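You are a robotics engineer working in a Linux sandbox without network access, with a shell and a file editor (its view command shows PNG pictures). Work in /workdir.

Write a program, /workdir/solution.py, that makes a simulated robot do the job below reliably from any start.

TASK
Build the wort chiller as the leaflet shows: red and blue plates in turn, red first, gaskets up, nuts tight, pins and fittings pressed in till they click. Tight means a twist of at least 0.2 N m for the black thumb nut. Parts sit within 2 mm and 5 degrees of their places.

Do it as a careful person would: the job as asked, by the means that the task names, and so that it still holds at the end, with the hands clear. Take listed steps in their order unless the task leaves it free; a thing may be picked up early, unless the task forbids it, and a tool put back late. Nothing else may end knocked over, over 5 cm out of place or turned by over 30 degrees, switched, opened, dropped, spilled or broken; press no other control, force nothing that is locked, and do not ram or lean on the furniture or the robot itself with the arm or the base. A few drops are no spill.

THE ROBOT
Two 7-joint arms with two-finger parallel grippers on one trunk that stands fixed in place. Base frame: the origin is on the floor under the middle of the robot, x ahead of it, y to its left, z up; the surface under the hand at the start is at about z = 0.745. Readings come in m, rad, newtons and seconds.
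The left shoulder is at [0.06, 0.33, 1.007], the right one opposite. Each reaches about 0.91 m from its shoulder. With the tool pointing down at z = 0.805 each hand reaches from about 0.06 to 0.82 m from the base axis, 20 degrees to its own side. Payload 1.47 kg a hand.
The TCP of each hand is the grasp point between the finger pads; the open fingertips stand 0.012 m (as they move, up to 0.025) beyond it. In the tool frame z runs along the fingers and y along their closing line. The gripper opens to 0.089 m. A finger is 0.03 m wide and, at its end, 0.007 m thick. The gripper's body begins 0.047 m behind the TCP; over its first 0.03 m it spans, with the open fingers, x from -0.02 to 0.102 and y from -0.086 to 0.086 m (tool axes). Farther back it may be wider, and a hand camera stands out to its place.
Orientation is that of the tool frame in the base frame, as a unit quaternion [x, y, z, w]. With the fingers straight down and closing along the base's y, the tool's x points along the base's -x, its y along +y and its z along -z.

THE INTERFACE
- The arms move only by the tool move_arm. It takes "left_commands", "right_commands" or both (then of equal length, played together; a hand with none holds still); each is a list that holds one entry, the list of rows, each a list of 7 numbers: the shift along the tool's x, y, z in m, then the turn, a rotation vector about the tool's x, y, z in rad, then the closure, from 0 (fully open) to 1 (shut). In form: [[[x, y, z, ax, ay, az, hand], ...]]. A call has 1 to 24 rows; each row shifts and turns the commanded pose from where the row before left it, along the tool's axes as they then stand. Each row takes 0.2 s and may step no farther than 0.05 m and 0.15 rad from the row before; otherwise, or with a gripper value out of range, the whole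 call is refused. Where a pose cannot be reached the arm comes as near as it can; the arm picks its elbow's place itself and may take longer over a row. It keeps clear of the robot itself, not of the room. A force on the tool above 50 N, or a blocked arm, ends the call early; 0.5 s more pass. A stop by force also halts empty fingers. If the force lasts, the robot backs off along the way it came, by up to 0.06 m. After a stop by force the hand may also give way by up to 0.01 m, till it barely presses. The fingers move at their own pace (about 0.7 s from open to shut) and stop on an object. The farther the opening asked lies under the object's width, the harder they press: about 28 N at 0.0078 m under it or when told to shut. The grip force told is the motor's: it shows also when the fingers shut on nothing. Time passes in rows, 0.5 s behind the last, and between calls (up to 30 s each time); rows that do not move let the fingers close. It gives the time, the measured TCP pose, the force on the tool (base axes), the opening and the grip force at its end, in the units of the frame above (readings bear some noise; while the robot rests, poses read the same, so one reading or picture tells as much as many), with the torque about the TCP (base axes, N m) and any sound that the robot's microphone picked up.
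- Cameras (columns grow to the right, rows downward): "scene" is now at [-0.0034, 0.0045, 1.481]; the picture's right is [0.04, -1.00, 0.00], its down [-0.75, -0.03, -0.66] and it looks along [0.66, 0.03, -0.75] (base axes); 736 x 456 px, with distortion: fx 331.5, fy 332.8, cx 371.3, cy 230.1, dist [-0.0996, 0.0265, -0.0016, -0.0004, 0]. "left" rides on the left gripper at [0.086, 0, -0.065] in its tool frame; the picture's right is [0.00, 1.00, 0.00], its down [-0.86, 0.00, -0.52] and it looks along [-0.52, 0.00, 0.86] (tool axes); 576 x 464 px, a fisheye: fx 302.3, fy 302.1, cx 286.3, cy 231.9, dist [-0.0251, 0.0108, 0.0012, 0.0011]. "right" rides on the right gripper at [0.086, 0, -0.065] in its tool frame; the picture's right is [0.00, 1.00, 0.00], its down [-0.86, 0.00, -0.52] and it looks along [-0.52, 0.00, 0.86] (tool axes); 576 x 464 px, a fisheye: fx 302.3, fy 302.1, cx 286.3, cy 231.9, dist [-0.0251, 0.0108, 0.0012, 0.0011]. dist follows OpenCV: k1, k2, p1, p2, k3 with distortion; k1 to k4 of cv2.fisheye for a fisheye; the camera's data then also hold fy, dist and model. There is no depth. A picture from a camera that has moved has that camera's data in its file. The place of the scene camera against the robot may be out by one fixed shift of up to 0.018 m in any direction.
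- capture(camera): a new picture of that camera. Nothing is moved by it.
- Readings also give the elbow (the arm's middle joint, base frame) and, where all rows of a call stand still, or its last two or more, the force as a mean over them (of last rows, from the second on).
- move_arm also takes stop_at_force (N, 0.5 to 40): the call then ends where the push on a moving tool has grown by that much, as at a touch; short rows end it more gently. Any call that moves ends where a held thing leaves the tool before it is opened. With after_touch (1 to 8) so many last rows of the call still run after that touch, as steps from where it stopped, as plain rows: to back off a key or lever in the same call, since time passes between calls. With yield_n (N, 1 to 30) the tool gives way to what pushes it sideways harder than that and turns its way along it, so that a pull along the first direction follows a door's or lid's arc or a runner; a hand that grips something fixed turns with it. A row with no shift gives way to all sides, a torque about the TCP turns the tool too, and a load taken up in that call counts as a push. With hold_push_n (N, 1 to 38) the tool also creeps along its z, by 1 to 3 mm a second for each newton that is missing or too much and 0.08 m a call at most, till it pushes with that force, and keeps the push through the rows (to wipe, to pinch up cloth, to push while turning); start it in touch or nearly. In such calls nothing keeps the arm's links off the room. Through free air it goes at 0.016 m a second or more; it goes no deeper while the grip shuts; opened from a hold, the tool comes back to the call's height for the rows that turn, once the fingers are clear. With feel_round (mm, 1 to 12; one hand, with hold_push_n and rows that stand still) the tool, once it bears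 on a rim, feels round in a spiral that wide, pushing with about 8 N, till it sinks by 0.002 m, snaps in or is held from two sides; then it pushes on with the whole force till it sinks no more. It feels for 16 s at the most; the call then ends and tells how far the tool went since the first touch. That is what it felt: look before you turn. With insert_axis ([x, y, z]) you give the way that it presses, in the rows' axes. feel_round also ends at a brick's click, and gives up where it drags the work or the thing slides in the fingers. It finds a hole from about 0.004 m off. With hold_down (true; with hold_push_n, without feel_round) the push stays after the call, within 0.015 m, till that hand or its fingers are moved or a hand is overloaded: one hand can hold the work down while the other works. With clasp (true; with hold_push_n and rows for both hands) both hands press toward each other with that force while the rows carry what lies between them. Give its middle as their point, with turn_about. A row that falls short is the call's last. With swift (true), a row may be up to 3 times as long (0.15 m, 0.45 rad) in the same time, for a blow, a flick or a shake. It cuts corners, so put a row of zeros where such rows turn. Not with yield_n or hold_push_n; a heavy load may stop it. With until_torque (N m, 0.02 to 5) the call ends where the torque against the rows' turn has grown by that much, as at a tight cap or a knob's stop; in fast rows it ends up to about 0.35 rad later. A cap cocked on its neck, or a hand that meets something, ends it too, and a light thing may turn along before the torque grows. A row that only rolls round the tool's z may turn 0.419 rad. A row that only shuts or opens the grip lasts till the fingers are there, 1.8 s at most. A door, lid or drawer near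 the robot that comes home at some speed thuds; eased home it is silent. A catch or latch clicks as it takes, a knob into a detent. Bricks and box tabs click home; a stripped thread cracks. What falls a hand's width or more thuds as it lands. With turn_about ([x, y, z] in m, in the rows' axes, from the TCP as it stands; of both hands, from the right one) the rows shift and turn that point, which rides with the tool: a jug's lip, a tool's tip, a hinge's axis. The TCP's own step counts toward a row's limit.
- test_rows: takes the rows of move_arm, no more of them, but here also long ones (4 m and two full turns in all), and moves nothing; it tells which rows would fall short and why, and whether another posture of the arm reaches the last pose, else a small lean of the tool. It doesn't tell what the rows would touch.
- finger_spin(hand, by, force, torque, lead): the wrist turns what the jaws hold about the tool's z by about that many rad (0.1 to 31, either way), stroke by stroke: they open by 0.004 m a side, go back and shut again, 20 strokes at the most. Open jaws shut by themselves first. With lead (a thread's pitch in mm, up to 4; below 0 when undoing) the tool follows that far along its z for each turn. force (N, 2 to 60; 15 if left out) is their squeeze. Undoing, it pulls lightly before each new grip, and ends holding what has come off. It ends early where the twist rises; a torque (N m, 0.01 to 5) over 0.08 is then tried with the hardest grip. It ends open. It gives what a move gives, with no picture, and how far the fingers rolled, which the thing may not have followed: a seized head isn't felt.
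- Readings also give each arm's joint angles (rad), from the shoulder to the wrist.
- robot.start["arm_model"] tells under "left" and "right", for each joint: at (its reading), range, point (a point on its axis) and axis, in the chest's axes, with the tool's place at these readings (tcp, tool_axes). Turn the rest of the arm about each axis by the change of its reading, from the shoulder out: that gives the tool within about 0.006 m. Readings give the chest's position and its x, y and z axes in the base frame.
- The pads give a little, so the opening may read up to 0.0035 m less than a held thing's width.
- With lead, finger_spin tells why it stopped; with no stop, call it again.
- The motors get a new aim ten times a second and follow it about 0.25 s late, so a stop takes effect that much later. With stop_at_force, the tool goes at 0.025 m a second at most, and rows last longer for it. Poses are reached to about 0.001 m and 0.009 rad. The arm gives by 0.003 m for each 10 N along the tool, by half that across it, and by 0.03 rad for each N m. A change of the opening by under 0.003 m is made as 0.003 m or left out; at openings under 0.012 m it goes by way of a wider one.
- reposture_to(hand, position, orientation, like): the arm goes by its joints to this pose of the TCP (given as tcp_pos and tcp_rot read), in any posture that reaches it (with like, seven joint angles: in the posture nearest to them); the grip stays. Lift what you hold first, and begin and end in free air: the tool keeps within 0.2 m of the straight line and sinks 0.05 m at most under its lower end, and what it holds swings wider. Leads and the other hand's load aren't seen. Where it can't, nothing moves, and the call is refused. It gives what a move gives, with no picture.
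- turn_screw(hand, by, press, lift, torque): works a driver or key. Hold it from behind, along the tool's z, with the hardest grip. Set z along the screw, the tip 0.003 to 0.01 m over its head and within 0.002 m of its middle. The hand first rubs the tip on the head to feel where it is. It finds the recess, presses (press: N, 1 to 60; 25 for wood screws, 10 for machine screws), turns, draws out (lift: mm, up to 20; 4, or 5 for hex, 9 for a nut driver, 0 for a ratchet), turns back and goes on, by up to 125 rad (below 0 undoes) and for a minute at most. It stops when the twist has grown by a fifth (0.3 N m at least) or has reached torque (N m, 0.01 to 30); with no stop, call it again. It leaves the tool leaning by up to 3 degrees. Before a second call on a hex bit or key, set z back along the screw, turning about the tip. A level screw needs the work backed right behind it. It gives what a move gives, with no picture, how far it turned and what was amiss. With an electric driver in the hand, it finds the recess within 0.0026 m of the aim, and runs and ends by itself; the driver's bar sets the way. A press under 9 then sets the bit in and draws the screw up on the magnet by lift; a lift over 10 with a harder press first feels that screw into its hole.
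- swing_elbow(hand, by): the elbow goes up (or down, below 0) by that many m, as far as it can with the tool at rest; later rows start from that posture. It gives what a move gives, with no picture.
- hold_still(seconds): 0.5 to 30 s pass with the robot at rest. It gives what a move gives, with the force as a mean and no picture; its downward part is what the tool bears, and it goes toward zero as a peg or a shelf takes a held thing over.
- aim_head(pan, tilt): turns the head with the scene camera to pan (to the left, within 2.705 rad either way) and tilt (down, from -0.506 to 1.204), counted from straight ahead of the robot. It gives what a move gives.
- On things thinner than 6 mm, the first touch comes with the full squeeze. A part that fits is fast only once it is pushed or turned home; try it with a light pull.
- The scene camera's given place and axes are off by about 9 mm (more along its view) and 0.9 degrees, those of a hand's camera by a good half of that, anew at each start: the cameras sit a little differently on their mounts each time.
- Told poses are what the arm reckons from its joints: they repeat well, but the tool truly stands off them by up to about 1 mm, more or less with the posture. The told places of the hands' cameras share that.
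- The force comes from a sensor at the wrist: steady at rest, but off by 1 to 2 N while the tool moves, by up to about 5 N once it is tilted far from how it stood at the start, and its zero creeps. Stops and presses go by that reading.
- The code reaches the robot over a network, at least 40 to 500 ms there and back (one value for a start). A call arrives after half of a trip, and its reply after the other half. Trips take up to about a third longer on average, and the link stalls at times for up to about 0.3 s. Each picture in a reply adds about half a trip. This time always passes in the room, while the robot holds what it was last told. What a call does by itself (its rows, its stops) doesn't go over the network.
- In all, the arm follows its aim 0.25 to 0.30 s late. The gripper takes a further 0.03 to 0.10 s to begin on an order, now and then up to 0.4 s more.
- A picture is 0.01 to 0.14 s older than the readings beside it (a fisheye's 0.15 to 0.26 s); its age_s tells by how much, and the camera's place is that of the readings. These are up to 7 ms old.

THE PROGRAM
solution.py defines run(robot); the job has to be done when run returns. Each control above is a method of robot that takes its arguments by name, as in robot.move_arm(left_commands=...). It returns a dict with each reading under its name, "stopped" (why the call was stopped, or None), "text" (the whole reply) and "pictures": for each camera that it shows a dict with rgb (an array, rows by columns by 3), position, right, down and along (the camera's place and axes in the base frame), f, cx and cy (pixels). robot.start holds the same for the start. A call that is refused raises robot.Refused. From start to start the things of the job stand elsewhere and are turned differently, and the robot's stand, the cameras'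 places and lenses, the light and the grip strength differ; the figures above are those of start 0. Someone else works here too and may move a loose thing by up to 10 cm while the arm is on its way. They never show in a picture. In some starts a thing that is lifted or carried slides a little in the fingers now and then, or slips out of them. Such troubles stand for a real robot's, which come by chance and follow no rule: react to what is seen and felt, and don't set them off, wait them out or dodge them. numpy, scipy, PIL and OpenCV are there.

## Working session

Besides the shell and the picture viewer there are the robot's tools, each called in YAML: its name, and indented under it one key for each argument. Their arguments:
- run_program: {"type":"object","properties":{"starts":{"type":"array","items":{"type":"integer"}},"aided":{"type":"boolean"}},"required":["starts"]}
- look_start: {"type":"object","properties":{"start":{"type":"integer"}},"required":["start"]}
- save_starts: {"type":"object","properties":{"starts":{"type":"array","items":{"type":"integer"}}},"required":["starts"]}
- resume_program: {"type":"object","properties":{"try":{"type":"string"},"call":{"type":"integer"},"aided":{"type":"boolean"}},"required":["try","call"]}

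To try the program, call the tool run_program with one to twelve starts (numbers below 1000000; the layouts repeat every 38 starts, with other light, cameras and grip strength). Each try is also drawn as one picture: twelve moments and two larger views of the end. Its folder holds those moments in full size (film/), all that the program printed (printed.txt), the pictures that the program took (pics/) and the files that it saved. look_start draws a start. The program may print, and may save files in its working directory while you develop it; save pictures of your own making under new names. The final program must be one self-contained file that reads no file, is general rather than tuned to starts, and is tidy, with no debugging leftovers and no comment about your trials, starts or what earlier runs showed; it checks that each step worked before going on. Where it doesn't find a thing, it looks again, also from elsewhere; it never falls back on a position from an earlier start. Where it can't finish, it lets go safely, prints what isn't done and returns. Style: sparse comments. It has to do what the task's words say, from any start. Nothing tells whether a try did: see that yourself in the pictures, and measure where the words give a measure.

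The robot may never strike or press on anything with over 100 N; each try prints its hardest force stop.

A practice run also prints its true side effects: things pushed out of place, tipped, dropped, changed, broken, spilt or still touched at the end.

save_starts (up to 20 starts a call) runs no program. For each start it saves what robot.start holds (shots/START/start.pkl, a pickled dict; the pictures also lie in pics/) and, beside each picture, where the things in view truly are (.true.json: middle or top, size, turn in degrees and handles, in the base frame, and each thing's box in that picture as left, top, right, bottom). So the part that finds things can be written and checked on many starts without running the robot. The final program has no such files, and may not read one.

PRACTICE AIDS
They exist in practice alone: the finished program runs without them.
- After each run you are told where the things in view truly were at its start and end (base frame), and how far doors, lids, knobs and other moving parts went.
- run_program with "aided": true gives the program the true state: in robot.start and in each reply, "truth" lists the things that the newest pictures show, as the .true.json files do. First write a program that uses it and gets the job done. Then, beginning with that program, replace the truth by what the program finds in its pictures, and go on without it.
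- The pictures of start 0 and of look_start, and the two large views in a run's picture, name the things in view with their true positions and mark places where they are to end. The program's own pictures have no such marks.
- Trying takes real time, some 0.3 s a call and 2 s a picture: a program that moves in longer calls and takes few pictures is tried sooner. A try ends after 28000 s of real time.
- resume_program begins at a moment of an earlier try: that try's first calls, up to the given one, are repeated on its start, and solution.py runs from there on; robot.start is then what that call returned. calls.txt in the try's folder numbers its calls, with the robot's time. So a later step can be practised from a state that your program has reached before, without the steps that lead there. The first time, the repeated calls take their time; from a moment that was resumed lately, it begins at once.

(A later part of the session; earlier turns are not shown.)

```bash
cd /workdir/dev; cat p3_vision.py; cat dv.py
```

```text
# ---------------------------------------------------------------- pictures and edge fits

TINTS = {RED: (0.8, -1.4, 0.6), BLUE: (-0.9, 0., 0.9), BRASS: (0.25, 0.65, -1.3), WOOD: (0.9, 0., -0.9),
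         BLACK: (-0.33, -0.34, -0.33)}


def sample(image, uv):
    flat_uv = uv.reshape(-1, 2).astype(np.float32)
    grid = np.pad(flat_uv, ((0, 512 - len(flat_uv) % 512), (0, 0))).reshape(-1, 512, 2)
    values = cv2.remap(image, grid, None, cv2.INTER_LINEAR, borderMode=cv2.BORDER_REPLICATE)
    return values.reshape(-1, *image.shape[2:])[:len(flat_uv)].reshape(*uv.shape[:-1], *image.shape[2:])


def told_pose(data):
    u, _, vt = np.linalg.svd(np.array([data['right'], data['down'], data['along']]).T)
    return Pose(data['position'], u @ vt)


class View:
    """A picture with its camera, which sits at mount on tool (the scene camera: on the base frame)."""

    def __init__(self, data, tool=None, mount=None, gap=None):
        self.data, self.tool, self.mount, self.gap = data, tool or Pose(), mount or told_pose(data), gap
        self.focal = np.array([data['f'], data.get('fy', data['f'])])
        self.middle = np.array([data['cx'], data['cy']])
        self.dist, self.fisheye = np.array(data['dist'], float), data['model'] == 'fisheye'
        rgb = np.asarray(data['rgb'], np.float32)
        self.size = np.array(rgb.shape[1::-1])
        pixels = rgb[::4, ::4].reshape(-1, 3)
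        top, low = pixels.max(1), pixels.min(1)
        pale = pixels[(low > 0.6 * top) & (top < 250) & (top >= min(np.percentile(top, 55), 150))]
        white = np.median(pale, axis=0) if len(pale) > 50 else np.ones(3)
        self.rgb = cv2.GaussianBlur(rgb * (white.mean() / white).astype(np.float32), (0, 0), 0.6)

    @property
    def pose(self):
        return self.tool @ self.mount

    def pixels(self, q):
        """Pixels of points given in the camera's frame."""
        d = self.dist
        if self.fisheye:
            r = norm(q[..., :2]) + 1e-12
            t = np.arctan2(r, q[..., 2])
            t2 = t * t
            xy = q[..., :2] * (t * (1 + t2 * (d[0] + t2 * (d[1] + t2 * (d[2] + t2 * d[3])))) / r)[..., None]
        else:
            z = np.maximum(q[..., 2], 1e-3)
            a, b = q[..., 0] / z, q[..., 1] / z
            r2 = np.minimum(a * a + b * b, 3)
            k = 1 + r2 * (d[0] + r2 * (d[1] + r2 * d[4]))
            xy = np.stack([a * k + 2 * d[2] * a * b + d[3] * (r2 + 2 * a * a),
                           b * k + d[2] * (r2 + 2 * b * b) + 2 * d[3] * a * b], -1)
        return xy * self.focal + self.middle

    def project(self, points):
        return self.pixels(self.pose.inv()(points))

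    def inside(self, uv, border=6):
        ok = ((uv > border) & (uv < self.size - 1 - border)).all(-1)
        return ok & (norm(uv - self.middle) < 1.03 * self.focal[0] - border) if self.fisheye else ok

    def hand(self):
        return [Part('hand', self.tool, hand_shape(self.gap))] if self.gap is not None else []


class Trace:
    """Points on a part's outline that a view should show, each with the contrast to expect."""

    def __init__(self, view, part, others, spacing=3.5):
        self.view, self.part = view, part
        eye = view.pose.p
        step = max(spacing * norm(part.pose.p - eye) / view.focal[0], 0.8 * MM)
        pieces = [s.edges(part.pose.inv()(eye), step) for s in part.shape if s.traced]
        local, tangent = (np.vstack(x) for x in zip(*pieces))
        own = np.concatenate([[s.material] * len(x[0]) for s, x in zip([s for s in part.shape if s.traced], pieces)])
        points, tangent = part.pose(local), tangent @ part.pose.R.T
        across = np.cross(tangent, unit(points - eye))
        keep = view.inside(view.project(points)) & (norm(across) > 0.25)
        local, own, points, tangent, across = local[keep], own[keep], points[keep], tangent[keep], unit(across[keep])
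        scene = [part] + [o for o in others if o is not part] + (view.hand() if part.kind != 'fingers' else [])
        (da, ma), (db, mb) = (cast(eye, unit(points + s * across - eye), scene) for s in (0.15 * MM, -0.15 * MM))
        reach = norm(points - eye)
        keep = (np.minimum(da, db) > reach - 2.5 * MM) & (ma != HAND) & (mb != HAND) & ((ma == own) | (mb == own))
        with np.errstate(invalid='ignore'):
            keep &= (ma != mb) | ((own == STEEL) & (np.abs(da - db) > 4 * MM))
        self.local, points, own, ma, mb = local[keep], points[keep], own[keep], ma[keep], mb[keep]
        uv = view.project(points)
        along = unit(view.project(points + 1e-4 * tangent[keep]) - uv)
        self.normal = along[:, ::-1] * [1, -1]
        self.normal *= np.sign(((view.project(points + 1e-4 * across[keep]) - uv) * self.normal).sum(1))[:, None]
        self.normal *= np.where(ma == own, 1, -1)[:, None]
        self.tint = np.array([TINTS.get(m, (0, 0, 0)) for m in own], float).reshape(-1, 3)
        self.tint[(own == HOLE) & ((ma == BLACK) | (mb == BLACK))] = TINTS[BLACK]
        self.material = own

    def __len__(self):
        return len(self.local)

    def contrast(self, inner, outer):
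        """How well colours on the two sides of the points agree with the edge expected there."""
        d = inner - outer
        tinted = (d * self.tint).sum(-1)
        return np.where(self.tint.any(1), tinted, 0.58 * norm(d)) / (0.5 * (inner + outer).mean(-1) + 20)

    def measure(self, reach):
        """Finds the edge within reach (px) of each point; gives its pixel and a weight."""
        uv = self.view.project(self.part.pose(self.local))
        s = np.arange(-reach - 1.5, reach + 1.6, 0.5)
        grid = uv + s[:, None, None] * self.normal
        along = self.normal[:, ::-1] * [1, -1]
        colour = sum(sample(self.view.rgb, grid + k * along) for k in (-1, 0, 1)) / 3
        score = self.contrast(colour[4:], colour[:-4])
        slope = score * (0.5 * (colour[4:] + colour[:-4]).mean(-1) + 20)
        s = s[2:-2]
        peak = (slope[1:-1] >= slope[2:]) & (slope[1:-1] > slope[:-2])
        rank = np.where(peak, np.sqrt(np.maximum(score[1:-1], 0)), 0) * np.exp(-(s[1:-1, None] / reach) ** 2)
        i, n = rank.argmax(0) + 1, np.arange(len(self))
        a, b, c = slope[i - 1, n], slope[i, n], slope[i + 1, n]
        offset = s[i] + 0.25 * np.clip((a - c) / np.minimum(a - 2 * b + c, -1e-6), -1, 1)
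        self.found = uv + offset[:, None] * self.normal
        self.weight = np.where(rank.max(0) > 0, np.clip((score[i, n] - 0.025) / 0.1, 0, 1), 0)

    def residual(self):
        """Distances to the found edges (px), and how they change as the points move in the base frame."""
        camera = self.view.pose
        q = camera.inv()(self.part.pose(self.local))
        r = ((self.view.pixels(q + 1e-6 * np.eye(4, 3, -1)[:, None]) - self.found) * self.normal).sum(-1)
        return r[0], (r[1:] - r[0]).T / 1e-6 @ camera.R.T

    def agreement(self):
        self.measure(2.5)
        return (self.weight > 0.25) & (np.abs(self.residual()[0]) < 1.2)


class Freedom:
    """Six unknowns with a prior (mm, degrees) that move the named poses about a frame."""

    def __init__(self, frame, sigma, targets):
        self.frame, self.x = frame, np.zeros(6)
        self.sigma = np.maximum(np.r_[np.array(sigma[:3]) * MM, np.radians(sigma[3:])], 1e-7)
        self.targets = [(thing, name, getattr(thing, name)) for thing, name in targets]

    def apply(self):
        change = self.frame @ Pose(self.x[:3], exp_rot(self.x[3:])) @ self.frame.inv()
        for thing, name, first in self.targets:
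            setattr(thing, name, change @ first)

    def jacobian(self, trace, gradient):
        for thing, name, _ in self.targets:
            if thing is trace.part or thing is trace.view and (name == 'mount' or trace.part.kind != 'fingers'):
                frame = trace.view.tool @ self.frame if name == 'mount' else self.frame
                g = gradient @ frame.R * (1 if name == 'pose' else -1)
                return np.c_[g, np.cross(frame.inv()(trace.part.pose(trace.local)) - self.x[:3], g)]
        return None


def refine(pairs, others, freedoms, reaches=(4, 2.5, 2.5)):
    """Moves the freedoms till the outlines of the (view, part) pairs lie on the pictures' edges."""
    sigma = np.concatenate([f.sigma for f in freedoms])
    traces = []
    for reach in reaches:
        traces = [t for t in (Trace(view, part, others) for view, part in pairs) if len(t) > 5]
        for t in traces:
            t.measure(reach)
        for _ in range(3):
            x = np.concatenate([f.x for f in freedoms])
            H, g = np.diag(sigma ** -2), x / sigma ** 2
            for t in traces:
                r, gradient = t.residual()
                blocks = [(k, f.jacobian(t, gradient)) for k, f in enumerate(freedoms)]
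                index = np.concatenate([6 * k + np.arange(6) for k, J in blocks if J is not None])
                J = np.hstack([J for _, J in blocks if J is not None])
                w = 0.5 * t.weight / (1 + (r / (0.25 * reach)) ** 2)
                H[np.ix_(index, index)] += J.T @ (J * w[:, None])
                g[index] += J.T @ (w * r)
            for f, d in zip(freedoms, np.linalg.solve(H, g).reshape(-1, 6)):
                f.x = f.x - d
                f.apply()
    return traces


def quality(traces):
    """The share of outline points that lie on an edge, and their number."""
    good = np.concatenate([t.agreement() for t in traces] + [[]])
    return (good.mean() if len(good) > 12 else 0.), len(good)


def calibrate(views, plates, others):
    """Finds where a hand camera sits on its tool, from the fingers and from plates seen in several views."""
    fingers = [(v, Part('fingers', v.tool, finger_shape(v.gap))) for v in views]
    freedoms = [Freedom(views[0].mount, [5, 5, 5, .5, .5, .5], [(v, 'mount') for v in views])]
    freedoms += [Freedom(p.pose, [15, 15, 1, .1, .1, 5], [(p, 'pose')]) for p in plates]
    freedoms += [Freedom(v.tool, [.3, .3, .3, .08, .08, .08], [(v, 'tool')]) for v in views]
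    traces = []
    for reach in (10, 6, 4, 2.5, 2.5):
        for view, part in fingers:
            part.pose = view.tool
        traces = refine(fingers + [(v, p) for v in views for p in plates], others, freedoms, [reach])
    return traces


import pickle, sys, time, json, glob
for _f in sorted(glob.glob('/workdir/dev/p[0-9]*_*.py')): exec(compile(open(_f).read(),_f,'exec'))
from mont import mont
np.set_printoptions(precision=3, suppress=True, linewidth=160)
NOM=Pose((0.0863,0,-0.0648),np.array([[0,1,0],[-0.8557,0,-0.5175],[-0.5175,0,0.8557]]).T/1.0)
u,_,vt=np.linalg.svd(NOM.R); NOM.R=u@vt
def draw(view, traces, scale=2, gamma=0.8):
    im=cv2.resize((255*(view.data['rgb']/255.)**gamma).astype(np.uint8),None,fx=scale,fy=scale,interpolation=cv2.INTER_CUBIC)
    for t in traces:
        if not len(t): continue
        for u,g in zip(view.project(t.part.pose(t.local)),t.agreement()):
            x,y=np.round((u+0.5)*scale-1).astype(int)
            im[y:y+2,x:x+2]=(0,255,0) if g else (255,0,255)
    return im
def truth(s):
    d={}
    for c in ['scene','left','right']:
        for t in json.load(open(f'/workdir/shots/{s%38}/pics/000_{c}.true.json'))['things']: d[(t['name'],tuple(t['centre']))]=t
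    K={'chiller base':'base','red chiller plate':'red plate','blue chiller plate':'blue plate','chiller cover plate':'cover','brass guide pin':'pin','black thumb nut':'nut'}
    return [Part(K[t['name']],flat(*t['centre'][:2],t['foot_top_z'][0],np.radians(t['yaw']))) for t in d.values()]
def oldview(c,mount=NOM):
    return View(c,Pose(c['tcp'],told_pose(c).R@NOM.R.T),mount,c['gap'])
from scipy.spatial import cKDTree
def regress(fn, x0, pairs, others, free, prior=1.0, reaches=(4,3,2.5,2.5), bias=True):
    """fit shape parameters (mm) together with the freedoms; fn(params, view) -> shape"""
    x=np.array(x0,float); b=0.
    for reach in reaches:
        for v,p in pairs: p.shape=fn(x,v)
        if free: refine(pairs,others,free,[reach])
        n=len(x)+1; N=n+6*len(free); rows=[]
        for v,p in pairs:
            t=Trace(v,p,others,2.0)
            if len(t)<6: continue
            t.measure(reach); r,g=t.residual(); eye=p.pose.inv()(v.pose.p); step=max(2.0*norm(p.pose.p-v.pose.p)/v.focal[0],0.8*MM)
            pts=lambda sh: np.vstack([s.edges(eye,step)[0] for s in sh if s.traced])
            A=pts(p.shape); idx=cKDTree(A).query(t.local)[1]; J=np.zeros((len(t),N))
            for k in range(len(x)):
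                B=pts(fn(x+1e-7*np.eye(len(x))[k],v))
                if len(B)!=len(A): B=2*A-pts(fn(x-1e-7*np.eye(len(x))[k],v))
                J[:,k]=(((B-A)[idx]/1e-7)@p.pose.R.T*g).sum(1)
            J[:,len(x)]=-1*bias
            for k,f in enumerate(free):
                j=f.jacobian(t,g)
                if j is not None: J[:,n+6*k:n+6*k+6]=j
            rows.append((J,r,t.weight))
        J,r,w0=(np.concatenate(a) for a in zip(*rows))
        P=np.r_[[1/prior**2]*len(x),10,np.concatenate([f.sigma**-2 for f in free]+[[]])]; X=np.r_[x-x0,0,np.concatenate([f.x for f in free]+[[]])]
        d=np.zeros(N)
        for it in range(5):
            w=0.5*w0/(1+((r+J@d)/(0.2*reach))**2); H=J.T@(J*w[:,None])+np.diag(P); d=-np.linalg.solve(H,J.T@(w*r)+P*X)
        x=x+d[:len(x)]; b=d[len(x)]
        for k,f in enumerate(free): f.x=f.x+d[n+6*k:n+6*k+6]; f.apply()
    for v,p in pairs: p.shape=fn(x,v)
    print('params',x,'sd',np.sqrt(np.diag(np.linalg.inv(H)))[:len(x)],'bias %.2f med %.2f n %d'%(b,np.median(abs(r+J@d)[w0>.3]),len(r)))
    return x
```

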